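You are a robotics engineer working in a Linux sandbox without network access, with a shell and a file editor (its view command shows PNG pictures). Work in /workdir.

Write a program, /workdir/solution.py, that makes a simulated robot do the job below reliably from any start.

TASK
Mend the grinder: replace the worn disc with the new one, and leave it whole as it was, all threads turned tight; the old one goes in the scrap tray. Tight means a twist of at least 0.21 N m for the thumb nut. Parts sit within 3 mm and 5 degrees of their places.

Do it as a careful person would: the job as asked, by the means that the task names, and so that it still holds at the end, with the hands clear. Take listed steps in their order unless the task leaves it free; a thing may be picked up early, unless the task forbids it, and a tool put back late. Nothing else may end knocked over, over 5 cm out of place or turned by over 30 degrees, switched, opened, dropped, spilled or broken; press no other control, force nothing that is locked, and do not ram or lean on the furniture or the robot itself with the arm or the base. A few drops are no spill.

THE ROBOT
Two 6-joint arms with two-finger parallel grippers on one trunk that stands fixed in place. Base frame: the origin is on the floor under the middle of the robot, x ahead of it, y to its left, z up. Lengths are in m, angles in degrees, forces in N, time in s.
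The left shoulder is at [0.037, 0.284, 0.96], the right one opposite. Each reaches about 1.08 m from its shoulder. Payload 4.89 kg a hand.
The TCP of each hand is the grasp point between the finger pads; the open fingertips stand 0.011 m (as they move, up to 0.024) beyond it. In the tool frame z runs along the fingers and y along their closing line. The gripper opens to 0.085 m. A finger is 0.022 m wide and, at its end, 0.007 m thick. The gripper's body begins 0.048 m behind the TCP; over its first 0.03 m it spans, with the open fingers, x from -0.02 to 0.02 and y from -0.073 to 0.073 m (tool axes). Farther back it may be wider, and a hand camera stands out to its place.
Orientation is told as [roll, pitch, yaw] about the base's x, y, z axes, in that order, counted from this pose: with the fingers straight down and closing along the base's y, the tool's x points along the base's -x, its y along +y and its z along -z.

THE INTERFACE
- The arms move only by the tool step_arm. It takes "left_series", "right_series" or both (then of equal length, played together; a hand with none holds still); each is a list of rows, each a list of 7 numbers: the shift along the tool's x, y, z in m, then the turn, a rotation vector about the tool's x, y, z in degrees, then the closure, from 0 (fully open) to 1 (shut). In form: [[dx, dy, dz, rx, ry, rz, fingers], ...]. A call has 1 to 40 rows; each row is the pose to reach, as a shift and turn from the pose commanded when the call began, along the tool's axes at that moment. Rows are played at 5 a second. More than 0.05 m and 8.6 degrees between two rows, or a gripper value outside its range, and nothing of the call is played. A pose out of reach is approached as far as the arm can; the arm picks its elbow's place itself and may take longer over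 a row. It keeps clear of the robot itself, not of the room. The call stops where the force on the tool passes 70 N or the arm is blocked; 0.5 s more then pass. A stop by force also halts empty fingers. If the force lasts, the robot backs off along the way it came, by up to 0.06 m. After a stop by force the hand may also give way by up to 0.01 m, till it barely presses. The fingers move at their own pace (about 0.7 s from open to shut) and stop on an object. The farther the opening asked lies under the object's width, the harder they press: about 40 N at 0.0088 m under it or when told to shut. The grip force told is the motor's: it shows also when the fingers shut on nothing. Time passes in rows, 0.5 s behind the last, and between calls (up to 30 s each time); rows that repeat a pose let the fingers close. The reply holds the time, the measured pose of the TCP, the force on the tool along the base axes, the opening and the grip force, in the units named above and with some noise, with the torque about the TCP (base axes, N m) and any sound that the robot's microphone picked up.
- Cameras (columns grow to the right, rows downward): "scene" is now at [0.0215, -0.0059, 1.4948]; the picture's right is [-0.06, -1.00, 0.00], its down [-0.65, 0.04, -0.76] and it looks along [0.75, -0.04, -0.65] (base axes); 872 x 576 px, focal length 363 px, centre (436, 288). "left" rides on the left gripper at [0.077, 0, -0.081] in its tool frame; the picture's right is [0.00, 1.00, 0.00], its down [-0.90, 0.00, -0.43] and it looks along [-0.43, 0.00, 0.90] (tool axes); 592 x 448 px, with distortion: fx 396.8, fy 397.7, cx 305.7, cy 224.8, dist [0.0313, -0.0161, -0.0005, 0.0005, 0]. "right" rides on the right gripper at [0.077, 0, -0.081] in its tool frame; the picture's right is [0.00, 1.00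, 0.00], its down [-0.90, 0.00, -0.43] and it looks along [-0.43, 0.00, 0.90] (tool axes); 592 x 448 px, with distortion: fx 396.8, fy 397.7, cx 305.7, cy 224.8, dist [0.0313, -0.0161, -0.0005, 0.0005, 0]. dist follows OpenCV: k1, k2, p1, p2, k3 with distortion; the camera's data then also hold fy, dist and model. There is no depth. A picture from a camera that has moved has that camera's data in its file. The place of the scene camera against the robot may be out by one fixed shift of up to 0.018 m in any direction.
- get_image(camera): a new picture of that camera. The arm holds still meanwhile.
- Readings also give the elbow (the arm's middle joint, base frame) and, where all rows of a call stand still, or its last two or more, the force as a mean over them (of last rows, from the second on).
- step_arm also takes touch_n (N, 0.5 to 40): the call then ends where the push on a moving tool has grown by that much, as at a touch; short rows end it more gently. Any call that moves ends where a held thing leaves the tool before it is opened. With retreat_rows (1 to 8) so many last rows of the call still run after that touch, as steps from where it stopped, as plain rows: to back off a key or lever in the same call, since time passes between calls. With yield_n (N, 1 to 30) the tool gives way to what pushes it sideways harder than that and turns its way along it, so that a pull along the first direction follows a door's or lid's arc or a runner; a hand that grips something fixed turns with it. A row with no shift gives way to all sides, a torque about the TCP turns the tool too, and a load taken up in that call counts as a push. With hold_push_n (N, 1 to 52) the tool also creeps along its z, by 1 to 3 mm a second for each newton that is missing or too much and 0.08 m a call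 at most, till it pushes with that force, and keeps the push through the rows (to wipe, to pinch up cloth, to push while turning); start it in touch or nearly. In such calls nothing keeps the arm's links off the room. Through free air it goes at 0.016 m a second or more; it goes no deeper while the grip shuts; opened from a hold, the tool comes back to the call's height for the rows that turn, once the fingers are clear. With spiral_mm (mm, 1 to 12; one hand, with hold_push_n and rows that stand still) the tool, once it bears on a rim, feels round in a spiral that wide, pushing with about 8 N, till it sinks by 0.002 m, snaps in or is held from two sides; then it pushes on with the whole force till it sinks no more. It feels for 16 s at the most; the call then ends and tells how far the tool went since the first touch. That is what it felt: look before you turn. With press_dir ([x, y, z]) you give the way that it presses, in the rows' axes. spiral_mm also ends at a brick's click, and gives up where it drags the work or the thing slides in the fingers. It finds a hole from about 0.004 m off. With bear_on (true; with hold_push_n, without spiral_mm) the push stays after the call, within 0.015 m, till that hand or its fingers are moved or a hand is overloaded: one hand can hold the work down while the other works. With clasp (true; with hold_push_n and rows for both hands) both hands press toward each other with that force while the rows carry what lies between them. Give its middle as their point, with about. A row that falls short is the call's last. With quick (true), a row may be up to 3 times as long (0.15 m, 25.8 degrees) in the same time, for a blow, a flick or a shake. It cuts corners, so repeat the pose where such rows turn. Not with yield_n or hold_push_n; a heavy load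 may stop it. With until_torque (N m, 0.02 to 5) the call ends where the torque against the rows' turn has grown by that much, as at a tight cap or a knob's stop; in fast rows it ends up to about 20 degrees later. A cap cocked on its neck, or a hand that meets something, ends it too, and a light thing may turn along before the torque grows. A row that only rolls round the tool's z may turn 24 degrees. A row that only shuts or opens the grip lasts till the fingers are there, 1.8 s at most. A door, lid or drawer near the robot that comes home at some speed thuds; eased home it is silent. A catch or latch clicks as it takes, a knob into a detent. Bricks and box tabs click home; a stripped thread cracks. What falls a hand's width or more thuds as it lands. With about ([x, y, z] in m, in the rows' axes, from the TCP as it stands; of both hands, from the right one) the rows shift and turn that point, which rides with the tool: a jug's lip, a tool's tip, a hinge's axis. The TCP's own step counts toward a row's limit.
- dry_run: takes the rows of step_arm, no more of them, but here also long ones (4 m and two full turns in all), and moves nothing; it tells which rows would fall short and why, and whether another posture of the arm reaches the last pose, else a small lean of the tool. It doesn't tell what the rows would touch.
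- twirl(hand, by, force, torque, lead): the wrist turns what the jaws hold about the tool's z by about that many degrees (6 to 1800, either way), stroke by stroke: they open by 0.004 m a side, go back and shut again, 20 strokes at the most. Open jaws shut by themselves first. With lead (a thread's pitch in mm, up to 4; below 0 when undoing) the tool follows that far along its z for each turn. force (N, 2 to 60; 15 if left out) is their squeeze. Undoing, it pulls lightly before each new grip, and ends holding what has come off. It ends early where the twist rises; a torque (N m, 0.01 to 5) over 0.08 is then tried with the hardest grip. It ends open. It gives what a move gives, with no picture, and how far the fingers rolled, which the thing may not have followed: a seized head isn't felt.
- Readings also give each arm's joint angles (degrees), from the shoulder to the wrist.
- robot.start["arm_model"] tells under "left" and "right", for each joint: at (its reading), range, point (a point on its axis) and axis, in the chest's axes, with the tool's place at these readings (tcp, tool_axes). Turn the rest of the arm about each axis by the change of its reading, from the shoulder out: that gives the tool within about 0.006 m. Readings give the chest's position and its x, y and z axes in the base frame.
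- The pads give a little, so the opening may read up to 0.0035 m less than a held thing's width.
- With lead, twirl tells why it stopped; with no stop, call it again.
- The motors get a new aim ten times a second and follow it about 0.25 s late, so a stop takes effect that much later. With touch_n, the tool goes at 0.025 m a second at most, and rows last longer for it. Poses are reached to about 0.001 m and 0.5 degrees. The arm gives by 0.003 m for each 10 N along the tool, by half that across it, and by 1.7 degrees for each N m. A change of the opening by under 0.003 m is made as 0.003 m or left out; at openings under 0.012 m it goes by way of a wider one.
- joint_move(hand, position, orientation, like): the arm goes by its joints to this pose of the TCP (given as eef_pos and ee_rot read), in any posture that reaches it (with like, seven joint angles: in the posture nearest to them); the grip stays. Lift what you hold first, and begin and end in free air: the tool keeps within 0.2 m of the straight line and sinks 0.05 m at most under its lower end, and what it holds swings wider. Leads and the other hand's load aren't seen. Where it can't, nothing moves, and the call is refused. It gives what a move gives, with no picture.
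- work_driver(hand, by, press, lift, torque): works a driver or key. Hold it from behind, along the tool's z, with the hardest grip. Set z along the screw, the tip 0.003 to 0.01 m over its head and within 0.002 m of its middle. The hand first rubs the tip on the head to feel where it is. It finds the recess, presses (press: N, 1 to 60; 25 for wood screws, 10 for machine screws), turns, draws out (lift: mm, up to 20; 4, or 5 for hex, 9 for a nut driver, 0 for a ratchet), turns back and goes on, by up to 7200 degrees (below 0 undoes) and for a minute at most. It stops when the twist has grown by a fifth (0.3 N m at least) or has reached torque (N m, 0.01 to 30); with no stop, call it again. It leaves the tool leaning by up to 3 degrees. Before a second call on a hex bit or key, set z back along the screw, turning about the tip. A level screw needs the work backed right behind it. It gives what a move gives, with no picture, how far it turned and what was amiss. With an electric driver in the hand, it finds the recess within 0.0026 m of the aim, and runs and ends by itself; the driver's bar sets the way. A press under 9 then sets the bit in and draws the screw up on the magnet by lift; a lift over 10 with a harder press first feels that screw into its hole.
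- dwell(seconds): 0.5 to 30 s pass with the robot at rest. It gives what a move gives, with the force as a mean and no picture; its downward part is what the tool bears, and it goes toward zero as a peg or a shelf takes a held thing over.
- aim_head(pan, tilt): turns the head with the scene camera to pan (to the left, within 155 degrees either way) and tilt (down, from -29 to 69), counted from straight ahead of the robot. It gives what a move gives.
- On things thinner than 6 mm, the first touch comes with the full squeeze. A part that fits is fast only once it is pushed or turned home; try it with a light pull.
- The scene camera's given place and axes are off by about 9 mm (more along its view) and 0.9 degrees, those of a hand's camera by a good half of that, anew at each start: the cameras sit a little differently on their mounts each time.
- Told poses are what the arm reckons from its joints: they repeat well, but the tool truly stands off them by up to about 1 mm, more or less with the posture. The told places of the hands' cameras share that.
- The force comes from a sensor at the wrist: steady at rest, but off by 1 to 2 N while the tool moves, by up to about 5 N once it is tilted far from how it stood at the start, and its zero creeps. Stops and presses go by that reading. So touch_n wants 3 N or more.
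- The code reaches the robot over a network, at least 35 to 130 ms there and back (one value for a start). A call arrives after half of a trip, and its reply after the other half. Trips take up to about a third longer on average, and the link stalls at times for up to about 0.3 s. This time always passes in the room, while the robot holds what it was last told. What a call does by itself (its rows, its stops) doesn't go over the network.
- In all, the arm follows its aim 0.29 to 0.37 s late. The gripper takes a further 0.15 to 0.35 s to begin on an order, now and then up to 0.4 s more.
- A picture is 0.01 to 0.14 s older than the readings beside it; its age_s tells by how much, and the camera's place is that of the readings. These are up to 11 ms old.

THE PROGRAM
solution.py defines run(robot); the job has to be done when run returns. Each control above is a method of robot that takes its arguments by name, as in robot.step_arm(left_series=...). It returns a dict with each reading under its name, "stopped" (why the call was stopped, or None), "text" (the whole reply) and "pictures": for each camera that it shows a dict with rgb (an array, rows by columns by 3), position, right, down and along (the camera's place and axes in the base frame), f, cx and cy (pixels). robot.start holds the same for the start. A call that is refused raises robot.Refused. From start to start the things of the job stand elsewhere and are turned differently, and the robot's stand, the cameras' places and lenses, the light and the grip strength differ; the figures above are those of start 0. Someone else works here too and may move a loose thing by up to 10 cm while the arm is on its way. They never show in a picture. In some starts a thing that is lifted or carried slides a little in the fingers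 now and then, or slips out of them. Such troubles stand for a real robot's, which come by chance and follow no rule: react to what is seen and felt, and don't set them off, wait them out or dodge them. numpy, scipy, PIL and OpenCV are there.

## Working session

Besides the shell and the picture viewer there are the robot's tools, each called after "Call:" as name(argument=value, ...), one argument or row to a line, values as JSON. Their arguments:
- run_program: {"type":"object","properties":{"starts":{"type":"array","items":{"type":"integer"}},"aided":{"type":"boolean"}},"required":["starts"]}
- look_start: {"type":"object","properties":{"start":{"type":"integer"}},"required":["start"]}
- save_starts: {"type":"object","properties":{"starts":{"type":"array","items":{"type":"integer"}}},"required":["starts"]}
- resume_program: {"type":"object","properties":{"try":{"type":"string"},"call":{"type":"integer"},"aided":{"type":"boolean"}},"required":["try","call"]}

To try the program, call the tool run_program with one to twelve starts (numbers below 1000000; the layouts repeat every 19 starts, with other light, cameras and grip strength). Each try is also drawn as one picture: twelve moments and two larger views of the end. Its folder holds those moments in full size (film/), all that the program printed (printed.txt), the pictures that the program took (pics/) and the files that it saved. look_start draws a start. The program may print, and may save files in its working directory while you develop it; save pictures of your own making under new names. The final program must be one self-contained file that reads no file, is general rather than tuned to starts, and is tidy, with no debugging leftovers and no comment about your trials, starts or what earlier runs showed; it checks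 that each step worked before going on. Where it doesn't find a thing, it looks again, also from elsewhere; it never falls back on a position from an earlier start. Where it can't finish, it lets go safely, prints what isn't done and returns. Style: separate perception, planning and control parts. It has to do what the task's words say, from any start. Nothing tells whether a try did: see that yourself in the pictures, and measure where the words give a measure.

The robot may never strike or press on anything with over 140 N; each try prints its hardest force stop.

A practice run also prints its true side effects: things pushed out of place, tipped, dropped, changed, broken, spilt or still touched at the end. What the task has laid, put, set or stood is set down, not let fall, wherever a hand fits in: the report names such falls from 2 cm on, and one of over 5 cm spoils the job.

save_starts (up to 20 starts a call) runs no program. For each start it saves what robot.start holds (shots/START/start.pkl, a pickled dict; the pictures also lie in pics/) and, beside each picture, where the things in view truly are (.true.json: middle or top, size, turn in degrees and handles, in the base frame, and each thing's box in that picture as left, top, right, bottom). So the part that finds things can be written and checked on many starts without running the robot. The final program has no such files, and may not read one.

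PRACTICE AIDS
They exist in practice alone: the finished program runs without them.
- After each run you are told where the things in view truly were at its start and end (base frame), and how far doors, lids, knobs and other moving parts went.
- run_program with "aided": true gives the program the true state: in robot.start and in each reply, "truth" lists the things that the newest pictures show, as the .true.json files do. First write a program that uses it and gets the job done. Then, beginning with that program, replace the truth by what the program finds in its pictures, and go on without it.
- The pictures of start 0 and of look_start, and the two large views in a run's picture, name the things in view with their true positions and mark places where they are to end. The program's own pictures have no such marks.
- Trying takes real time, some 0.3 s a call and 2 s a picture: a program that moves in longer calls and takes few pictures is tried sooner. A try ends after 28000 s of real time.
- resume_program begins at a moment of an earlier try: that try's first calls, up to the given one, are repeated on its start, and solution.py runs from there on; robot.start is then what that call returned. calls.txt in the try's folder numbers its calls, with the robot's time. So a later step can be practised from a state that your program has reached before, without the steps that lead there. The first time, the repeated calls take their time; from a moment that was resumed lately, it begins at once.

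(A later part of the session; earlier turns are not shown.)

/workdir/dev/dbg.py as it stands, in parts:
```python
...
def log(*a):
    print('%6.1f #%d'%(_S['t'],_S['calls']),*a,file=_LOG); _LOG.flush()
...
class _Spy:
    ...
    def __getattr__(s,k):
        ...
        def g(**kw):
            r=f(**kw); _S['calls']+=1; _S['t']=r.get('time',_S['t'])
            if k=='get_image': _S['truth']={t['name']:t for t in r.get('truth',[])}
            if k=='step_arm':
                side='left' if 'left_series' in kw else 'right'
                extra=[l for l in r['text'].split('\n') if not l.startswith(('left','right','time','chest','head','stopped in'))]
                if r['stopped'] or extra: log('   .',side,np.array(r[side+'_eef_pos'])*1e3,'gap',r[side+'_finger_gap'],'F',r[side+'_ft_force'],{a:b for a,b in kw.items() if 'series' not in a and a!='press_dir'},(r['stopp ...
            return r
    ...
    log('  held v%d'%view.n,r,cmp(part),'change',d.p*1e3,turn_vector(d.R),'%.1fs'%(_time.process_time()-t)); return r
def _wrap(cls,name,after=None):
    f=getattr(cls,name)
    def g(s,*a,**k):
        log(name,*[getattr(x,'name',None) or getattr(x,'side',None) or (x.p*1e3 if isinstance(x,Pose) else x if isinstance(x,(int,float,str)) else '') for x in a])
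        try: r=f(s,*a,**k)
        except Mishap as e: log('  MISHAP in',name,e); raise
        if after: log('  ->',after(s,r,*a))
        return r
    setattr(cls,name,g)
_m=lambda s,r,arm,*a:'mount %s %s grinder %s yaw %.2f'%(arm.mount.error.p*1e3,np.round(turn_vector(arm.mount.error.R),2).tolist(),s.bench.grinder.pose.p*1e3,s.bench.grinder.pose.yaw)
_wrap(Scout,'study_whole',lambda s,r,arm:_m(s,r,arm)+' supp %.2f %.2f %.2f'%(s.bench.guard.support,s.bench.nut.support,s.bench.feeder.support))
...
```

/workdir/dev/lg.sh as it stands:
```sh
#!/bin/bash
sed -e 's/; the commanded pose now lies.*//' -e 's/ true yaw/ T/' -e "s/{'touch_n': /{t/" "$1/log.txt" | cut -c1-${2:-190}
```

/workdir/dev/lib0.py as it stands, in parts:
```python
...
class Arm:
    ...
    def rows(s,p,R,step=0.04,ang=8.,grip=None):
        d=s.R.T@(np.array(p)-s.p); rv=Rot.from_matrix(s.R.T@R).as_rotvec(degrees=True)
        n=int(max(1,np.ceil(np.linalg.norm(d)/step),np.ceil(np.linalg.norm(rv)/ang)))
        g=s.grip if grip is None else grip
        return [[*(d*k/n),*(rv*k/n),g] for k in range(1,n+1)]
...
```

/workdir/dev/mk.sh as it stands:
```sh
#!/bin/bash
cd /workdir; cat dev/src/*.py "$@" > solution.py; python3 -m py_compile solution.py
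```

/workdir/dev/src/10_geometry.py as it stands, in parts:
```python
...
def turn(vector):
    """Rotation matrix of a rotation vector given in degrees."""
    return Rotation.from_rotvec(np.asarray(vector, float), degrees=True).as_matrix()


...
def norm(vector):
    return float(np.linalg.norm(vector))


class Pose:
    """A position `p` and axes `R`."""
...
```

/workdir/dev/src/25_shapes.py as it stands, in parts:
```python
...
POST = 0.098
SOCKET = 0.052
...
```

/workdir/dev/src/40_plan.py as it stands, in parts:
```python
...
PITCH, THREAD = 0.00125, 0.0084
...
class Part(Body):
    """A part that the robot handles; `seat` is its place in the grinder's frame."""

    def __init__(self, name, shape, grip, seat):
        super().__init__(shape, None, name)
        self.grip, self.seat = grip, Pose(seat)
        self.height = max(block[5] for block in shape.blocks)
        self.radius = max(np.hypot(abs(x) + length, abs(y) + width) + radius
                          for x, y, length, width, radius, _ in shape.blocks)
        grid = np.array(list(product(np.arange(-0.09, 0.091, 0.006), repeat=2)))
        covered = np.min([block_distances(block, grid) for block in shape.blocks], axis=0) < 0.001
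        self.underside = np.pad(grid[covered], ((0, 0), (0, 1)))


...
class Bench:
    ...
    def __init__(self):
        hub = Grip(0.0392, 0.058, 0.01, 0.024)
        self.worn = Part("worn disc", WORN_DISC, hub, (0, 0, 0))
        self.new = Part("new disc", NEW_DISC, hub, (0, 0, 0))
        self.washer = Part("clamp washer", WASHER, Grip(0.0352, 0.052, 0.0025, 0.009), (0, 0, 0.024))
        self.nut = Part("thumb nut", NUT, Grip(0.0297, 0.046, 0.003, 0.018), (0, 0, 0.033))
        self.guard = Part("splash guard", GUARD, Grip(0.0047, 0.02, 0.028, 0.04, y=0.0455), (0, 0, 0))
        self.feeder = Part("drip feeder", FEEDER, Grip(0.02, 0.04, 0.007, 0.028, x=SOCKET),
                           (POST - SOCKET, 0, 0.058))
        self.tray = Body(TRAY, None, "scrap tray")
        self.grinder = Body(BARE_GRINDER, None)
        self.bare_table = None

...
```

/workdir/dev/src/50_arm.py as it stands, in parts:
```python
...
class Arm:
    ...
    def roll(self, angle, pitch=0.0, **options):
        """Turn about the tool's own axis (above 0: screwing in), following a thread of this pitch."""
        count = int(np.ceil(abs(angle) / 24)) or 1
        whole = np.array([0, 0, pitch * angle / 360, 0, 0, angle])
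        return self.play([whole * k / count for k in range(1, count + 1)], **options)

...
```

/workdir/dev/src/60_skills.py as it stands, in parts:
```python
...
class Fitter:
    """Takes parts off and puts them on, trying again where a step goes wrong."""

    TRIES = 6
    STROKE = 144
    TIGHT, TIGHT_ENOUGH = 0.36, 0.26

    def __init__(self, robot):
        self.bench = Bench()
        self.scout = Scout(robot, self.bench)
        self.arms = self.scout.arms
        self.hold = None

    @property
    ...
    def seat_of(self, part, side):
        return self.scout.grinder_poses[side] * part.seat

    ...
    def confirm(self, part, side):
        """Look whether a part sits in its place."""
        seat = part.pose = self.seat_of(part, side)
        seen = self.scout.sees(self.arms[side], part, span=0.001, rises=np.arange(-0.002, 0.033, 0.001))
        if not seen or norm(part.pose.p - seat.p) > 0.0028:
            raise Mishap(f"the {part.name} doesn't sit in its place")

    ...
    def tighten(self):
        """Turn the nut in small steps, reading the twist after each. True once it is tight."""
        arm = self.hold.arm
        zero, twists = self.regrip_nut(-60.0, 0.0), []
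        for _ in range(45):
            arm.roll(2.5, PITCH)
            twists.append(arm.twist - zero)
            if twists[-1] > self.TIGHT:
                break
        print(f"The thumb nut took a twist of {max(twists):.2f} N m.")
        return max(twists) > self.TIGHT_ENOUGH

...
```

Call:
run_program(
  starts=[0,2],
  aided=true,
)

```text
start 0: the program ran to its end; ended at 708 s after 350 calls; force stops 0; side effects: none; picture: runs/019_start0/film.png
truly, at the start (base frame, m): new disc middle [0.762, 0.191, 0.752], turned 129.0 degrees; clamp washer middle [0.8, 0.0, 0.831], turned -90.0 degrees; splash guard middle [0.8, 0.0, 0.822], turned -90.0 degrees; drip feeder middle [0.865, -0.005, 0.89], turned -90.0 degrees; thumb nut middle [0.8, 0.0, 0.844], turned -90.0 degrees; worn disc middle [0.8, 0.0, 0.814], turned -90.0 degrees; lap scrap top [0.774, -0.21, 0.744], turned -105.0 degrees; scrap tray middle [0.774, -0.21, 0.754], turned -105.0 degrees
truly, at the end (base frame, m): new disc middle [0.801, 0.0, 0.814], turned 99.0 degrees; clamp washer middle [0.8, 0.0, 0.831], turned -90.0 degrees; splash guard middle [0.799, 0.001, 0.822], turned -89.0 degrees; drip feeder middle [0.865, -0.005, 0.89], turned -90.0 degrees; thumb nut middle [0.8, 0.0, 0.844], turned -20.0 degrees; worn disc middle [0.775, -0.21, 0.756], turned -90.0 degrees; lap scrap top [0.774, -0.21, 0.744], turned -105.0 degrees
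The thumb nut took a twist of 0.50 N m.
The grinder is whole again with the new disc, and the worn one is in the scrap tray.

start 2: the program ran to its end; ended at 625 s after 326 calls; force stops 0; side effects: none; picture: runs/019_start2/film.png
truly, at the start (base frame, m): new disc middle [0.919, 0.297, 0.752], turned 93.0 degrees; clamp washer middle [0.85, 0.1, 0.831], turned -90.0 degrees; splash guard middle [0.85, 0.1, 0.822], turned -90.0 degrees; drip feeder middle [0.915, 0.095, 0.89], turned -90.0 degrees; thumb nut middle [0.85, 0.1, 0.844], turned -90.0 degrees; worn disc middle [0.85, 0.1, 0.814], turned -90.0 degrees; lap scrap top [0.805, -0.114, 0.744], turned -83.0 degrees
truly, at the end (base frame, m): new disc middle [0.85, 0.1, 0.814], turned 93.0 degrees; clamp washer middle [0.85, 0.1, 0.831], turned -90.0 degrees; splash guard middle [0.85, 0.1, 0.822], turned -91.0 degrees; drip feeder middle [0.915, 0.095, 0.89], turned -90.0 degrees; thumb nut middle [0.85, 0.1, 0.844], turned 21.0 degrees; worn disc middle [0.807, -0.113, 0.756], turned -90.0 degrees; lap scrap top [0.805, -0.114, 0.744], turned -83.0 degrees
The thumb nut took a twist of 0.55 N m.
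The grinder is whole again with the new disc, and the worn one is in the scrap tray.
```

```bash
cd /workdir; dev/lg.sh runs/019_start0 | sed -n '/scrap worn/,$p' | grep -v "regrip_nut"
```

```text
 337.2 #176 scrap worn disc
 341.6 #178   detect v48 True score 0.76 scrap tray p[ 774.1 -210.4  739.8] yaw -15.5 tilt 0.0 s0.66 | err [ 0.1 -0.4 -0.2] T -105.0 tilt 0 4.4s
 341.6 #178 pick worn disc 
 350.0 #180   detect v49 True score 0.66 worn disc p[800.3  -0.6 802.2] yaw -0.3 tilt 0.0 s0.89 | err [ 0.3 -0.6  0.2] T -90.0 tilt 0 0.1s
 357.8 #185   held v50 True worn disc p[800.   -1.1 802. ] yaw -0.1 tilt 0.2 s0.86 | err [-0.  -1.1  0. ] T -90.0 tilt 0 change [-0.8 -0.2 -0.2] [-0.  -0.1 -0. ] 0.0s
 360.9 #186   -> right lean 0 yaw 0 goal [ 774.1 -210.4  743.8] yaw -0
 364.4 #188   held v51 True worn disc p[ 774.8 -210.3  781.6] yaw -0.1 tilt 0.3 s0.92 | err [-0.3 -0.3  0.6] T -90.0 tilt 0 change [-0.  -0.   0.1] [ 0.  -0.1 -0. ] 0.0s
 366.0 #189 lower [ 774.1 -210.4  743.8]
 367.7 #190    . right [ 775.5 -210.   777.1] gap 0.0395 F [0.3, 0.8, 0.0] {t4.0} row 5 (right hand): touch
 367.7 #190   -> high 0.4
 372.2 #194   detect v52 True score 0.80 scrap tray p[ 775.9 -211.2  739.8] yaw -15.5 tilt 0.0 s0.57 | err [ 1.9 -1.2 -0.2] T -105.0 tilt 0 3.3s
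 377.5 #196   detect v53 True score 0.79 worn disc p[ 775.2 -210.5  743.5] yaw -0.1 tilt 0.2 s0.97 | err [ 0.1 -0.5 -0.5] T -90.0 tilt 0 0.1s
 377.5 #196 study_spindle left  0.0005
 419.5 #214   -> mount [-4.2  3.   0.8] [-0.38, 0.63, 0.16] grinder [800.   -0.5 801.9] yaw -0.31
 419.5 #214 mount new disc
 419.5 #214 pick new disc 
 438.9 #218   detect v62 True score 0.81 new disc p[762.5 190.5 740. ] yaw -0.3 tilt 0.0 s0.99 | err [ 0.5 -0.5  0. ] T 129.0 tilt 0 0.1s
 446.0 #222   held v63 True new disc p[762.5 190.3 740.3] yaw 30.1 tilt 0.3 s0.96 | err [ 0.4 -0.7  0.3] T 129.0 tilt 0 change [-0.4 -0.2 -0.4] [-0.1 -0.4  0. ] 0.0s
 447.2 #223   -> right lean 5 yaw 30 goal [800.4  -0.7 801.8] yaw 0
 447.2 #223 seat [800.4  -0.7 801.8]
 450.5 #225   held v64 True new disc p[800.6  -0.5 860.7] yaw 0.1 tilt 0.1 s0.91 | err [-0.4 -0.4  0.7] T 99.0 tilt 0 change [ 0. -0. -0.] [-0. -0.  0.] 0.0s
 452.2 #226 lower [800.4  -0.7 801.8]
 456.8 #227    . right [799.6  -0.5 836.2] gap 0.0391 F [-0.1, 0.0, 0.8] {t4.0} row 20 (right hand): touch
 456.8 #227   -> high 0.3
 456.8 #227   -> new disc p[800.4  -0.6 802.1] yaw 0.1 tilt 0.1 s0.91 | err [ -0.6  -0.6 -57.9] T 99.0 tilt 0
 461.3 #231   detect v65 True score 0.76 new disc p[800.6  -0.9 802.1] yaw -0.3 tilt 0.0 s0.96 | err [-0.4 -0.9  0.1] T 99.0 tilt 0 0.1s
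 461.3 #231 mount clamp washer
 461.3 #231 pick clamp washer 
 467.4 #233   detect v66 True score 0.70 clamp washer p[ 879.4 -391.4  739.8] yaw 0.2 tilt 0.0 s0.70 | err [ 0.4 -0.4  0.3] T -90.0 tilt 0 0.2s
 474.6 #238   held v67 True clamp washer p[ 879.5 -391.   740.4] yaw 0.1 tilt 1.7 s0.67 | err [ 0.4 -0.  -0.1] T -90.0 tilt 0 change [ 0.4 -0.1  1. ] [-0.1 -1.7 -0. ] 0.8s
 476.7 #239   -> right lean 0 yaw -0 goal [800.4  -0.7 825.8] yaw 0
 476.7 #239 seat [800.4  -0.7 825.8]
 482.0 #241   held v68 True clamp washer p[800.2  -0.7 861.3] yaw 0.1 tilt 0.3 s0.68 | err [ 0.2 -0.7  0.8] T -90.0 tilt 2 change [-0.3 -0.1  0.4] [0.  0.1 0. ] 0.8s
 484.4 #242 lower [800.4  -0.7 825.8]
 487.5 #243    . right [801.   -0.7 851.2] gap 0.0352 F [0.0, 0.6, -0.2] {t4.0} row 12 (right hand): touch
 487.5 #243   -> high 1.1
 487.5 #243   -> clamp washer p[800.4  -0.7 826.9] yaw 0.1 tilt 0.2 s0.68 | err [  0.4  -0.7 -33.6] T -90.0 tilt 2
 491.6 #247   detect v69 True score 0.65 clamp washer p[799.9  -1.  827.8] yaw -0.3 tilt 0.0 s0.85 | err [-0.1 -1.   1.3] T -90.0 tilt 0 0.1s
 491.6 #247 screw_on
 491.6 #247 pick thumb nut 
 497.5 #249   detect v70 True score 0.75 thumb nut p[ 678.2 -370.2  739.7] yaw -0.3 tilt 0.0 s0.81 | err [ 0.2 -0.2 -0.3] T -115.0 tilt 0 0.2s
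 504.8 #254   held v71 True thumb nut p[ 678.1 -370.1  739.8] yaw 0.1 tilt 1.1 s0.89 | err [ 0.3 -0.1 -0.2] T -115.0 tilt 0 change [ 0.1 -0.   0.4] [0. 1. 0.] 0.0s
 506.1 #255   -> right lean 0 yaw 0 goal [800.4  -0.7 843.2] yaw 90
 506.1 #255 seat [800.4  -0.7 843.2]
 511.4 #257   held v72 True thumb nut p[800.9  -1.6 861.3] yaw 89.9 tilt 0.7 s0.96 | err [-0.1 -0.5  0.3] T -25.0 tilt 1 change [-0.7 -0.1  0.6] [-0.   0.5  0. ] 0.0s
 513.0 #258 lower [800.4  -0.7 843.2]
 514.8 #259    . right [800.1  -0.2 868.6] gap 0.0296 F [-0.4, 0.5, 0.1] {t4.0} row 6 (right hand): touch
 514.8 #259   -> high -0.3
 514.8 #259   -> thumb nut p[800.3  -0.1 842.9] yaw 89.9 tilt 0.2 s0.96 | err [ -0.7   0.9 -18.1] T -25.0 tilt 1
 522.4 #261    . right [800.3  -0.6 868.2] gap 0.0296 F [-1.4, 1.2, -0.5] {t6.0} row 3 (right hand): touch
 529.9 #266   -> thumb nut p[800.9  -0.5 842.4] yaw 164.8 tilt 0.2 s0.65 | err [ 0.9 -0.6  0.4] T 127.0 tilt 0
 541.1 #272   -> thumb nut p[800.7  -0.6 841.4] yaw 164.4 tilt 0.1 s0.63 | err [ 0.7 -0.5  0.4] T -162.0 tilt 0
 552.1 #278   -> thumb nut p[800.6  -0.5 840.2] yaw 164.6 tilt 0.1 s0.63 | err [ 0.7 -0.5  0.2] T -90.0 tilt 0
 562.8 #284   -> thumb nut p[800.3  -0.6 839.2] yaw 164.6 tilt 0.2 s0.62 | err [ 0.3 -0.6  0.2] T -19.0 tilt 0
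 573.5 #290   -> thumb nut p[801.2  -0.8 838.2] yaw 164.4 tilt 0.1 s0.68 | err [ 1.2 -0.8  0.2] T 53.0 tilt 0
 585.1 #296   -> thumb nut p[800.8  -0.6 837. ] yaw 164.6 tilt 0.3 s0.68 | err [ 0.9 -0.6  0. ] T 125.0 tilt 0
 596.7 #302   -> thumb nut p[800.8  -0.9 836.1] yaw 164.8 tilt 0.1 s0.63 | err [ 0.8 -0.8  0.1] T -164.0 tilt 0
 599.4 #303    . right [799.7   0.1 861.7] gap 0.0296 F [0.3, 1.4, -1.0] {'until_torque': 0.12} row 11 (right hand): the torque grew by the amount asked; the commanded pose is now the measur
 599.4 #303 tighten
 605.7 #308   -> thumb nut p[800.2  -0.5 835.6] yaw 80.7 tilt 0.2 s0.58 | err [ 0.2 -0.5  0.6] T -20.0 tilt 0
 612.6 #314   detect v81 True score 0.76 thumb nut p[800.1  -0.9 835.7] yaw -0.3 tilt 0.0 s0.83 | err [ 0.1 -0.9  0.7] T -20.0 tilt 0 0.1s
 612.6 #314 mount splash guard
 612.6 #314 pick splash guard 
 627.5 #317   detect v82 True score 0.73 splash guard p[823.4 379.8 740.3] yaw 0.0 tilt 0.0 s0.99 | err [ 0.4 -0.2  0.3] T -90.0 tilt 0 0.1s
 635.5 #322   held v83 True splash guard p[824.1 380.8 740.5] yaw 0.2 tilt 0.3 s0.97 | err [ 0.  -0.2  0.5] T -89.0 tilt 0 change [0.2 0.  0.3] [ 0.  -0.3 -0. ] 0.0s
 636.8 #323   -> left lean 0 yaw 0 goal [800.   -0.5 801.9] yaw 0
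 636.8 #323 seat [800.   -0.5 801.9]
 642.2 #325   held v84 True splash guard p[802.3   0.5 867.6] yaw 0.3 tilt 0.3 s0.97 | err [ 0.2 -0.5  0.6] T -89.0 tilt 0 change [-0.   0.  -0.2] [0.1 0.  0. ] 0.0s
 643.9 #326 lower [800.   -0.5 801.9]
 648.8 #327    . left [801.1  45.4 857.2] gap 0.0047 F [-0.5, -0.5, 0.1] {t4.0} row 22 (left hand): touch
 648.8 #327   -> high 3.3
 654.5 #328    . left [799.3  45.6 854.7] gap 0.0047 F [0.9, -1.3, 0.3] {'hold_push_n': 6, 'spiral_mm': 4} row 5 (left hand): it sank and bears again, or is held from two sides; the commande
 654.5 #328   -> splash guard p[799.1  -0.1 802.8] yaw -0.8 tilt 0.6 s0.97 | err [ -3.1  -1.  -64.2] T -89.0 tilt 0
 659.2 #332   detect v85 True score 0.75 splash guard p[799.6   0.2 801.8] yaw -0.3 tilt 0.0 s0.97 | err [ 0.6 -0.8 -0.2] T -89.0 tilt 0 0.1s
 659.2 #332 mount drip feeder
 659.2 #332 pick drip feeder 
 673.1 #335   detect v86 True score 0.76 drip feeder p[ 758.7 -441.5  740.2] yaw -0.6 tilt 0.0 s0.99 | err [ 0.2 -0.7 -0.3] T -90.0 tilt 0 0.2s
 681.2 #340   held v87 True drip feeder p[ 758.3 -441.2  739.9] yaw -0.3 tilt 0.1 s0.79 | err [-0.3 -0.3 -0.6] T -90.0 tilt 0 change [-1.8  0.2 -0.3] [-0.   0.1  0. ] 0.1s
 682.5 #341   -> right lean 15 yaw -1 goal [846.4  -1.  859.8] yaw -0
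 682.5 #341 seat [846.4  -1.  859.8]
 688.4 #343   held v88 True drip feeder p[845.4  -0.5 900.8] yaw -0.3 tilt 0.1 s0.76 | err [-0.1 -0.7  0.3] T -90.0 tilt 0 change [-0.  0. -0.] [ 0.1  0.  -0. ] 0.0s
 690.0 #344 lower [846.4  -1.  859.8]
 693.6 #345    . right [896.4  -0.5 894. ] gap 0.0199 F [-0.2, 0.3, 1.2] {t4.0} row 14 (right hand): touch
 693.6 #345   -> high 0.5
 693.6 #345   -> drip feeder p[846.1  -0.  860.3] yaw -0.3 tilt 0.1 s0.76 | err [  0.6  -0.2 -40.2] T -90.0 tilt 0
 699.0 #349   detect v89 True score 0.73 drip feeder p[847.4  -1.6 858.9] yaw 0.7 tilt 0.0 s0.48 | err [ 1.9 -1.4 -0.6] T -90.0 tilt 2 0.2s
 699.0 #349 free_hand
```

View /workdir/runs/019_start2/film.png

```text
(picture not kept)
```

```bash
cd /workdir; for r in 019_start0 019_start2; do ls -l --time-style=full-iso runs/$r/v001.pkl runs/$r/v040.pkl runs/$r/log.txt runs/$r/film.png| cut -c24-; done; du -sh runs runs/019_start0; df -h /workdir | tail -1; ls runs/019_start0/pics | head -3;  dev/lg.sh runs/019_start2 | sed -n '/scrap worn/,$p' | grep -v "regrip_nut\|-> thumb nut p"
```

```text
t 1296553 1970-01-01 00:00:00.000000000 +0000 runs/019_start0/film.png
t   17154 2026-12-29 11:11:00.838732338 +0000 runs/019_start0/log.txt
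t  532687 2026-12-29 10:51:58.281603164 +0000 runs/019_start0/v001.pkl
t  364736 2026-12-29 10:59:03.964634200 +0000 runs/019_start0/v040.pkl
t 1223075 1970-01-01 00:00:00.000000000 +0000 runs/019_start2/film.png
t   16893 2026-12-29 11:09:11.538727113 +0000 runs/019_start2/log.txt
t  610117 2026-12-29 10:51:56.408398203 +0000 runs/019_start2/v001.pkl
t  334267 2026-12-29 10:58:43.449028340 +0000 runs/019_start2/v040.pkl
644M	runs
/dev/vda        252G  2.1G   80G   3% /
000_left.json
000_left.png
000_right.json
 310.7 #172 scrap worn disc
 323.8 #175   detect v47 True score 0.78 scrap tray p[ 807.  -113.1  739.6] yaw 6.5 tilt 0.0 s0.73 | err [ 2.   0.9 -0.4] T -83.0 tilt 0 3.9s
 323.8 #175 pick worn disc 
 343.1 #178   detect v48 True score 0.63 worn disc p[850.3 100.  801. ] yaw 0.3 tilt 0.0 s0.88 | err [ 0.3 -0.  -1. ] T -90.0 tilt 0 0.1s
 350.5 #183   held v49 True worn disc p[849.9  99.4 801.3] yaw 0.0 tilt 0.3 s0.80 | err [-0.2 -0.6 -0.7] T -90.0 tilt 0 change [ 0.1 -0.2 -0.1] [ 0.2 -0.4 -0. ] 0.0s
 353.4 #184   -> left lean 5 yaw 0 goal [ 807.  -113.1  743.6] yaw 0
 356.9 #186   held v50 True worn disc p[ 806.3 -112.8  782. ] yaw 0.0 tilt 0.3 s0.91 | err [ 0.3  0.2 -1. ] T -90.0 tilt 0 change [-0.  -0.   0.1] [-0.  0.  0.] 0.0s
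 358.5 #187 lower [ 807.  -113.1  743.6]
 360.2 #188    . left [ 805.2 -112.7  776.9] gap 0.0396 F [-0.1, 0.0, 1.1] {t4.0} row 5 (left hand): touch
 360.2 #188   -> high -0.3
 364.7 #192   detect v51 True score 0.76 scrap tray p[ 805.1 -113.6  738.7] yaw 6.9 tilt 0.0 s0.86 | err [ 0.1  0.4 -1.3] T -83.0 tilt 0 3.5s
 370.1 #194   detect v52 True score 0.78 worn disc p[ 807.1 -112.9  742.8] yaw -0.0 tilt 0.3 s0.99 | err [ 0.   0.1 -1.2] T -90.0 tilt 0 0.2s
 370.1 #194 mount new disc
 370.1 #194 pick new disc 
 376.5 #196   detect v53 True score 0.80 new disc p[919.4 297.6 739.1] yaw 0.3 tilt 0.0 s0.99 | err [ 0.4  0.6 -0.9] T 93.0 tilt 0 0.1s
 382.9 #200   held v54 True new disc p[919.3 297.3 739.3] yaw -0.0 tilt 0.2 s0.96 | err [ 0.3  0.3 -0.7] T 93.0 tilt 0 change [-0.3 -0.3  0.2] [ 0.2 -0.4  0. ] 0.0s
 384.1 #201   -> left lean 0 yaw 0 goal [850.4 100.  800.9] yaw 0
 384.1 #201 seat [850.4 100.  800.9]
 387.5 #203   held v55 True new disc p[850.3  99.2 859.8] yaw -0.0 tilt 0.2 s0.89 | err [ 0.3 -0.9 -0.2] T 93.0 tilt 0 change [ 0. -0.  0.] [ 0.1 -0.  -0. ] 0.0s
 389.1 #204 lower [850.4 100.  800.9]
 393.8 #205    . left [850.8 100.8 833.5] gap 0.0396 F [-0.2, 0.0, 1.2] {t4.0} row 20 (left hand): touch
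 393.8 #205   -> high 0.1
 393.8 #205   -> new disc p[850.5 100.5 801. ] yaw -0.1 tilt 0.3 s0.89 | err [  0.4   0.5 -59. ] T 93.0 tilt 0
 398.2 #209   detect v56 True score 0.75 new disc p[850.4 100.2 801.2] yaw 0.3 tilt 0.0 s0.95 | err [ 0.4  0.2 -0.8] T 93.0 tilt 0 0.1s
 398.2 #209 mount clamp washer
 398.2 #209 pick clamp washer 
 405.5 #211   detect v57 True score 0.60 clamp washer p[758.2 629.6 739. ] yaw 0.0 tilt 0.0 s0.68 | err [ 0.2 -0.4 -0.5] T -90.0 tilt 0 0.2s
 412.5 #216   held v58 True clamp washer p[759.1 629.6 738.7] yaw -0.0 tilt 3.1 s0.64 | err [ 0.8 -0.4 -1.8] T -90.0 tilt 0 change [ 0.2 -0.3 -0.6] [ 0.  -3.3  0. ] 0.8s
 414.4 #217   -> left lean 0 yaw -0 goal [850.4 100.  824.9] yaw 0
 414.4 #217 seat [850.4 100.  824.9]
 421.1 #219   held v59 True clamp washer p[849.6 100.3 860.5] yaw 0.1 tilt 1.0 s0.73 | err [ 0.7  0.3 -0. ] T -90.0 tilt 3 change [-0.7 -0.1  0.9] [0.  1.1 0. ] 0.0s
 422.7 #220 lower [850.4 100.  824.9]
 425.7 #221    . left [851.9 100.4 851.2] gap 0.0353 F [-1.5, -0.1, 0.8] {t4.0} row 12 (left hand): touch
 425.7 #221   -> high 0.8
 425.7 #221   -> clamp washer p[850.5 100.1 825.7] yaw 0.1 tilt 0.3 s0.73 | err [  1.5   0.1 -34.8] T -90.0 tilt 3
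 429.9 #225   detect v60 True score 0.60 clamp washer p[849.2 100.2 827.1] yaw 0.3 tilt 0.0 s0.81 | err [-0.8  0.2  0.6] T -90.0 tilt 0 0.1s
 429.9 #225 screw_on
 429.9 #225 pick thumb nut 
 437.1 #227   detect v61 True score 0.71 thumb nut p[897.6 620.2 738.7] yaw 0.1 tilt 0.0 s0.81 | err [ 0.6  0.2 -1.3] T -78.0 tilt 0 0.2s
 444.4 #232   held v62 True thumb nut p[897.5 620.3 739.3] yaw 0.1 tilt 1.1 s0.77 | err [ 0.7  0.3 -0.7] T -78.0 tilt 0 change [-0.4 -0.1  0.4] [ 0.  1. -0.] 0.0s
 445.6 #233   -> left lean 0 yaw 0 goal [850.4 100.  842.3] yaw 90
 445.6 #233 seat [850.4 100.  842.3]
 452.3 #235   held v63 True thumb nut p[849.9  99.3 860.4] yaw 89.9 tilt 0.7 s0.90 | err [ 0.9 -0.6 -0.6] T 12.0 tilt 1 change [-0.6 -0.2  0.4] [-0.   0.7  0. ] 0.0s
 453.8 #236 lower [850.4 100.  842.3]
 455.6 #237    . left [850.1 100.2 868.4] gap 0.0295 F [-0.5, 0.4, 1.5] {t4.0} row 6 (left hand): touch
 455.6 #237   -> high 0.3
 464.0 #239    . left [850.1 100.2 867.2] gap 0.0295 F [-0.9, 0.2, -1.1] {t6.0} row 3 (left hand): touch
 540.9 #281    . left [849.9 100.3 861.5] gap 0.0295 F [0.4, 0.4, -0.3] {'until_torque': 0.12} row 9 (left hand): the torque grew by the amount asked; the commanded pose is now the measured 
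 540.9 #281 tighten
 553.0 #292   detect v72 True score 0.72 thumb nut p[849.4 100.1 836.1] yaw 0.3 tilt 0.0 s0.66 | err [-0.6  0.1  1.1] T 21.0 tilt 0 0.1s
 553.0 #292 mount splash guard
 553.0 #292 pick splash guard 
 558.7 #294   detect v73 True score 0.67 splash guard p[819.1 470.7 739.1] yaw 0.0 tilt 0.0 s0.98 | err [ 0.1 -0.3 -0.9] T -90.0 tilt 0 0.1s
 566.4 #299   held v74 True splash guard p[818.5 470.  739.5] yaw -0.0 tilt 0.4 s0.98 | err [ 0.4 -0.9 -0.5] T -91.0 tilt 0 change [ 0.7 -0.1  0.8] [-0.1 -0.5 -0. ] 0.0s
 567.5 #300   -> left lean 0 yaw 0 goal [850.4 100.  800.9] yaw 0
 567.5 #300 seat [850.4 100.  800.9]
 572.6 #302   held v75 True splash guard p[850.4  99.9 868.5] yaw 0.0 tilt 0.1 s0.94 | err [ 0.4 -0.1 -0.5] T -91.0 tilt 0 change [-0.  0.  0.] [ 0.1 -0.  -0. ] 0.0s
 574.2 #303 lower [850.4 100.  800.9]
 579.5 #304    . left [850.6 145.6 853.1] gap 0.0048 F [0.2, 0.0, 1.2] {t4.0} row 23 (left hand): touch
 579.5 #304   -> high 0.9
 579.5 #304   -> splash guard p[851.   99.9 801.8] yaw 0.0 tilt 0.3 s0.94 | err [  0.9  -0.  -67.2] T -91.0 tilt 0
 584.2 #308   detect v76 True score 0.71 splash guard p[850.7 100.7 801.1] yaw 0.3 tilt 0.0 s0.92 | err [ 0.7  0.7 -0.9] T -91.0 tilt 0 0.1s
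 584.2 #308 mount drip feeder
 584.2 #308 pick drip feeder 
 588.5 #310   detect v77 True score 0.76 drip feeder p[760.1 320.4 739.2] yaw 0.4 tilt 0.0 s0.96 | err [ 0.6  0.5 -1.3] T -90.0 tilt 0 0.2s
 596.4 #315   held v78 True drip feeder p[759.3 319.9 739.7] yaw 0.4 tilt 0.1 s0.75 | err [-0.2 -0.  -0.8] T -90.0 tilt 0 change [-0.2 -0.5  0.1] [ 0.2 -0.1  0. ] 0.0s
 597.6 #316   -> left lean 15 yaw 0 goal [896.4 100.3 858.9] yaw 0
 597.6 #316 seat [896.4 100.3 858.9]
 601.5 #318   held v79 True drip feeder p[896.4 100.  898.8] yaw 0.4 tilt 0.1 s0.81 | err [-0.1 -0.9 -0.7] T -90.0 tilt 0 change [-0. -0. -0.] [-0.  0. -0.] 0.0s
 603.0 #319 lower [896.4 100.3 858.9]
 604.7 #320    . left [945.2 101.9 918.2] gap 0.0199 F [-1.0, 0.6, 0.2] {t4.0} row 6 (left hand): touch
 604.7 #320   -> high 26.1
 611.4 #321    . left [945.2  99.9 892.5] gap 0.0199 F [-0.4, 0.5, 0.8] {'hold_push_n': 6, 'spiral_mm': 4} row 5 (left hand): it sank and bears again, or is held from two sides; the commande
 611.4 #321   -> drip feeder p[896.4  99.2 859.3] yaw 0.4 tilt 0.4 s0.81 | err [ -0.1  -1.9 -40.3] T -90.0 tilt 0
 616.6 #325   detect v80 True score 0.71 drip feeder p[896.4  99.6 858.1] yaw 0.3 tilt 0.0 s0.55 | err [ 1.  -0.3 -1.4] T -90.0 tilt 2 0.2s
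 616.6 #325 free_hand
```

```bash
cd /workdir; python3 - <<'E'
import sys; sys.path.insert(0,'dev'); from ed import sub
sub('60','TIGHT, TIGHT_ENOUGH = 0.36, 0.26','TIGHT, TIGHT_ENOUGH = 0.32, 0.26')
sub('60','''        for _ in range(45):
            arm.roll(2.5, PITCH)
''','''        for _ in range(50):
            arm.roll(1.2 if twists and twists[-1] > 0.08 else 2.5, PITCH)
''')
sub('60','''        seat = part.pose = self.seat_of(part, side)
''','''        seat = part.pose = self.seat_of(part, side) * part.sag
''')
sub('40','''    """A part that the robot handles; `seat` is its place in the grinder's frame."""

    def __init__(self, name, shape, grip, seat):
        super().__init__(shape, None, name)
        self.grip, self.seat = grip, Pose(seat)
''','''    """A part that the robot handles. `seat` is its place in the grinder's frame;
    let go there, it hangs from its grip by `sag` degrees."""

    def __init__(self, name, shape, grip, seat, sag=0.0):
        super().__init__(shape, None, name)
        self.grip, self.seat = grip, Pose(seat)
        self.sag = Pose([grip.x - 0.01, 0, 0], turn([0, -sag, 0])) * Pose([0.01 - grip.x, 0, 0])
''')
sub('40','(POST - SOCKET, 0, 0.058))','(POST - SOCKET, 0, 0.058), sag=2.0)')
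sub('dbg.py','''        except Mishap as e: log('  MISHAP in',name,e); raise
''','''        except Mishap as e:
            log('  MISHAP in',name,e)
            if name in ('park','scrap','mount','screw_on'): alltruth(s.scout)
            raise
''')
sub('dbg.py','''def _wrap(cls''','''def alltruth(scout):
    for cam in ('scene',*[k for k,a in scout.arms.items() if norm(a.aim.p-a.home.p)>0.02]):
        scout.robot.get_image(camera=cam)
        log('   TRUTH',cam,'; '.join('%s %s y%s t%s'%(k,np.round(np.array(t.get('centre',t.get('top')))*1e3).astype(int).tolist(),t.get('yaw'),t.get('tilt')) for k,t in _S['truth'].items()))
def _wrap(cls''')
sub('dbg.py','''                if r['stopped'] or extra:''','''                rows=kw[side+'_series']
                if len(rows)==1 and 1<rows[0][5]<3 and rows[0][6]==1: log('   twist',r[side+'_ft_torque'][2])
                if r['stopped'] or extra:''')
E
dev/mk.sh dev/dbg.py; (sleep 240; top -b -n 2 -d 20 | tail -n +1 | grep -v " 0.0  *0\.[0-9] " | tail -25 > /tmp/top.txt) > /dev/null 2>&1 &
```

```text
(no output)
```

Call:
run_program(
  starts=[1,3,4,5,6,7],
  aided=true,
)

```text
start 1: the program ran to its end; ended at 830 s after 371 calls; force stops 0; side effects: none; picture: runs/020_start1/film.png
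truly, at the start (base frame, m): new disc middle [0.852, 0.293, 0.752], turned 137.0 degrees; clamp washer middle [0.85, 0.1, 0.831], turned -90.0 degrees; splash guard middle [0.85, 0.1, 0.822], turned -90.0 degrees; drip feeder middle [0.915, 0.095, 0.89], turned -90.0 degrees; thumb nut middle [0.85, 0.1, 0.844], turned -90.0 degrees; worn disc middle [0.85, 0.1, 0.814], turned -90.0 degrees; lap scrap top [0.866, -0.145, 0.744], turned -100.0 degrees
truly, at the end (base frame, m): new disc middle [0.85, 0.1, 0.814], turned 126.0 degrees; clamp washer middle [0.85, 0.1, 0.831], turned -91.0 degrees; splash guard middle [0.87, 0.61, 0.76], turned -90.0 degrees; drip feeder middle [0.82, 0.465, 0.771], turned -90.0 degrees; thumb nut middle [0.729, 0.36, 0.749], turned -77.0 degrees; worn disc middle [0.867, -0.143, 0.756], turned -105.0 degrees; lap scrap top [0.866, -0.145, 0.744], turned -100.0 degrees
Trying again: the clamp washer doesn't sit in its place.
Trying again: the clamp washer won't go home.
Trying again: the clamp washer won't go home.
Trying again: the clamp washer isn't in the fingers.
Trying again: a thing can't be made out from close by.
Trying again: a thing can't be made out from close by.
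Stopped: a thing can't be made out from close by. Not done: put the clamp washer on; screw the thumb nut tight; put the splash guard on; put the drip feeder on.

start 3: the program ran to its end; ended at 644 s after 323 calls; force stops 0; side effects: none; picture: runs/020_start3/film.png
truly, at the start (base frame, m): new disc middle [0.787, 0.329, 0.752], turned -133.0 degrees; clamp washer middle [0.8, 0.05, 0.831], turned -90.0 degrees; splash guard middle [0.8, 0.05, 0.822], turned -90.0 degrees; drip feeder middle [0.865, 0.045, 0.89], turned -90.0 degrees; thumb nut middle [0.8, 0.05, 0.844], turned -90.0 degrees; worn disc middle [0.8, 0.05, 0.814], turned -90.0 degrees; lap scrap top [0.713, -0.196, 0.744], turned -81.0 degrees; scrap tray middle [0.713, -0.196, 0.754], turned -81.0 degrees
truly, at the end (base frame, m): new disc middle [0.801, 0.05, 0.814], turned -133.0 degrees; clamp washer middle [0.8, 0.049, 0.831], turned -92.0 degrees; splash guard middle [0.8, -0.432, 0.76], turned -134.0 degrees; drip feeder middle [0.849, 0.505, 0.771], turned -90.0 degrees; thumb nut middle [0.679, 0.23, 0.749], turned -72.0 degrees; worn disc middle [0.716, -0.195, 0.756], turned -90.0 degrees; lap scrap top [0.713, -0.196, 0.744], turned -81.0 degrees
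Trying again: the clamp washer doesn't sit in its place.
Trying again: the clamp washer won't go home.
Trying again: the clamp washer isn't in the fingers.
Trying again: the clamp washer isn't in the fingers.
Trying again: the clamp washer isn't in the fingers.
Trying again: the clamp washer isn't in the fingers.
Stopped: the clamp washer isn't in the fingers. Not done: put the clamp washer on; screw the thumb nut tight; put the splash guard on; put the drip feeder on.

start 4: the program ran to its end; ended at 611 s after 313 calls; force stops 0; side effects: none; picture: runs/020_start4/film.png
truly, at the start (base frame, m): new disc middle [0.824, 0.189, 0.752], turned 104.0 degrees; clamp washer middle [0.8, 0.0, 0.831], turned -90.0 degrees; splash guard middle [0.8, 0.0, 0.822], turned -90.0 degrees; drip feeder middle [0.865, -0.005, 0.89], turned -90.0 degrees; thumb nut middle [0.8, 0.0, 0.844], turned -90.0 degrees; worn disc middle [0.8, 0.0, 0.814], turned -90.0 degrees; lap scrap top [0.867, -0.197, 0.744], turned -83.0 degrees
truly, at the end (base frame, m): new disc middle [0.8, 0.0, 0.814], turned 113.0 degrees; clamp washer middle [0.8, 0.0, 0.831], turned -91.0 degrees; splash guard middle [0.821, -0.52, 0.76], turned -136.0 degrees; drip feeder middle [0.751, -0.396, 0.771], turned -90.0 degrees; thumb nut middle [0.679, 0.182, 0.749], turned -87.0 degrees; worn disc middle [0.868, -0.195, 0.756], turned -90.0 degrees; lap scrap top [0.867, -0.197, 0.744], turned -83.0 degrees
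Trying again: the clamp washer doesn't sit in its place.
Trying again: the clamp washer won't go home.
Trying again: the clamp washer isn't in the fingers.
Trying again: the clamp washer isn't in the fingers.
Trying again: the clamp washer isn't in the fingers.
Trying again: the clamp washer isn't in the fingers.
Stopped: the clamp washer isn't in the fingers. Not done: put the clamp washer on; screw the thumb nut tight; put the splash guard on; put the drip feeder on.

start 5: the program ran to its end; ended at 495 s after 267 calls; force stops 0; side effects: none; picture: runs/020_start5/film.png
truly, at the start (base frame, m): new disc middle [0.865, 0.21, 0.752], turned -22.0 degrees; clamp washer middle [0.8, 0.0, 0.831], turned -90.0 degrees; splash guard middle [0.8, 0.0, 0.822], turned -90.0 degrees; drip feeder middle [0.865, -0.005, 0.89], turned -90.0 degrees; thumb nut middle [0.8, 0.0, 0.844], turned -90.0 degrees; worn disc middle [0.8, 0.0, 0.814], turned -90.0 degrees; lap scrap top [0.783, -0.276, 0.744], turned -69.0 degrees; scrap tray middle [0.783, -0.276, 0.754], turned -69.0 degrees
truly, at the end (base frame, m): new disc middle [0.865, 0.21, 0.752], turned -22.0 degrees; clamp washer middle [0.881, 0.47, 0.744], turned -90.0 degrees; splash guard middle [0.741, 0.371, 0.76], turned -88.0 degrees; drip feeder middle [0.829, -0.516, 0.771], turned -90.0 degrees; thumb nut middle [0.693, 0.2, 0.749], turned -76.0 degrees; worn disc middle [0.783, -0.277, 0.756], turned -90.0 degrees; lap scrap top [0.783, -0.276, 0.744], turned -69.0 degrees
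Trying again: the new disc isn't in the fingers.
Trying again: the new disc isn't in the fingers.
Trying again: the new disc isn't in the fingers.
Trying again: the new disc isn't in the fingers.
Trying again: the new disc isn't in the fingers.
Trying again: the new disc isn't in the fingers.
Stopped: the new disc isn't in the fingers. Not done: put the new disc on; put the clamp washer on; screw the thumb nut tight; put the splash guard on; put the drip feeder on.

start 6: the program ran to its end; ended at 796 s after 406 calls; force stops 0; side effects: none; picture: runs/020_start6/film.png
truly, at the start (base frame, m): new disc middle [0.86, 0.219, 0.752], turned -39.0 degrees; clamp washer middle [0.8, 0.0, 0.831], turned -90.0 degrees; splash guard middle [0.8, 0.0, 0.822], turned -90.0 degrees; drip feeder middle [0.865, -0.005, 0.89], turned -90.0 degrees; thumb nut middle [0.8, 0.0, 0.844], turned -90.0 degrees; worn disc middle [0.8, 0.0, 0.814], turned -90.0 degrees; lap scrap top [0.761, -0.218, 0.744], turned -81.0 degrees; scrap tray middle [0.761, -0.218, 0.754], turned -81.0 degrees
truly, at the end (base frame, m): new disc middle [0.8, 0.0, 0.814], turned -40.0 degrees; clamp washer middle [0.8, -0.001, 0.831], turned -112.0 degrees; splash guard middle [0.722, -0.542, 0.76], turned -78.0 degrees; drip feeder middle [0.842, -0.446, 0.771], turned -90.0 degrees; thumb nut middle [0.679, 0.179, 0.749], turned -116.0 degrees; worn disc middle [0.764, -0.218, 0.756], turned -90.0 degrees; lap scrap top [0.761, -0.218, 0.744], turned -81.0 degrees
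Trying again: the left arm was stopped on its way.
Trying again: the new disc isn't in the fingers.
Trying again: the clamp washer doesn't sit in its place.
Trying again: the clamp washer won't go home.
Trying again: the clamp washer isn't in the fingers.
Trying again: the clamp washer isn't in the fingers.
Trying again: the clamp washer isn't in the fingers.
Trying again: the clamp washer isn't in the fingers.
Stopped: the clamp washer isn't in the fingers. Not done: put the clamp washer on; screw the thumb nut tight; put the splash guard on; put the drip feeder on.

start 7: the program ran to its end; ended at 578 s after 305 calls; force stops 0; side effects: none; picture: runs/020_start7/film.png
truly, at the start (base frame, m): new disc middle [0.807, 0.124, 0.752], turned 173.0 degrees; clamp washer middle [0.8, -0.1, 0.831], turned -90.0 degrees; splash guard middle [0.8, -0.1, 0.822], turned -90.0 degrees; drip feeder middle [0.865, -0.105, 0.89], turned -90.0 degrees; thumb nut middle [0.8, -0.1, 0.844], turned -90.0 degrees; worn disc middle [0.8, -0.1, 0.814], turned -90.0 degrees; lap scrap top [0.843, -0.335, 0.744], turned -76.0 degrees
truly, at the end (base frame, m): new disc middle [0.8, -0.1, 0.814], turned 173.0 degrees; clamp washer middle [0.8, -0.1, 0.831], turned -79.0 degrees; splash guard middle [0.749, 0.308, 0.76], turned -92.0 degrees; drip feeder middle [0.771, -0.555, 0.771], turned -90.0 degrees; thumb nut middle [0.681, -0.4, 0.749], turned -115.0 degrees; worn disc middle [0.843, -0.335, 0.756], turned -90.0 degrees; lap scrap top [0.843, -0.335, 0.744], turned -76.0 degrees
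Trying again: the clamp washer isn't in the fingers.
Trying again: the clamp washer doesn't sit in its place.
Trying again: the clamp washer isn't in the fingers.
Trying again: the clamp washer isn't in the fingers.
Trying again: the clamp washer isn't in the fingers.
Trying again: the clamp washer isn't in the fingers.
Stopped: the clamp washer isn't in the fingers. Not done: put the clamp washer on; screw the thumb nut tight; put the splash guard on; put the drip feeder on.
```

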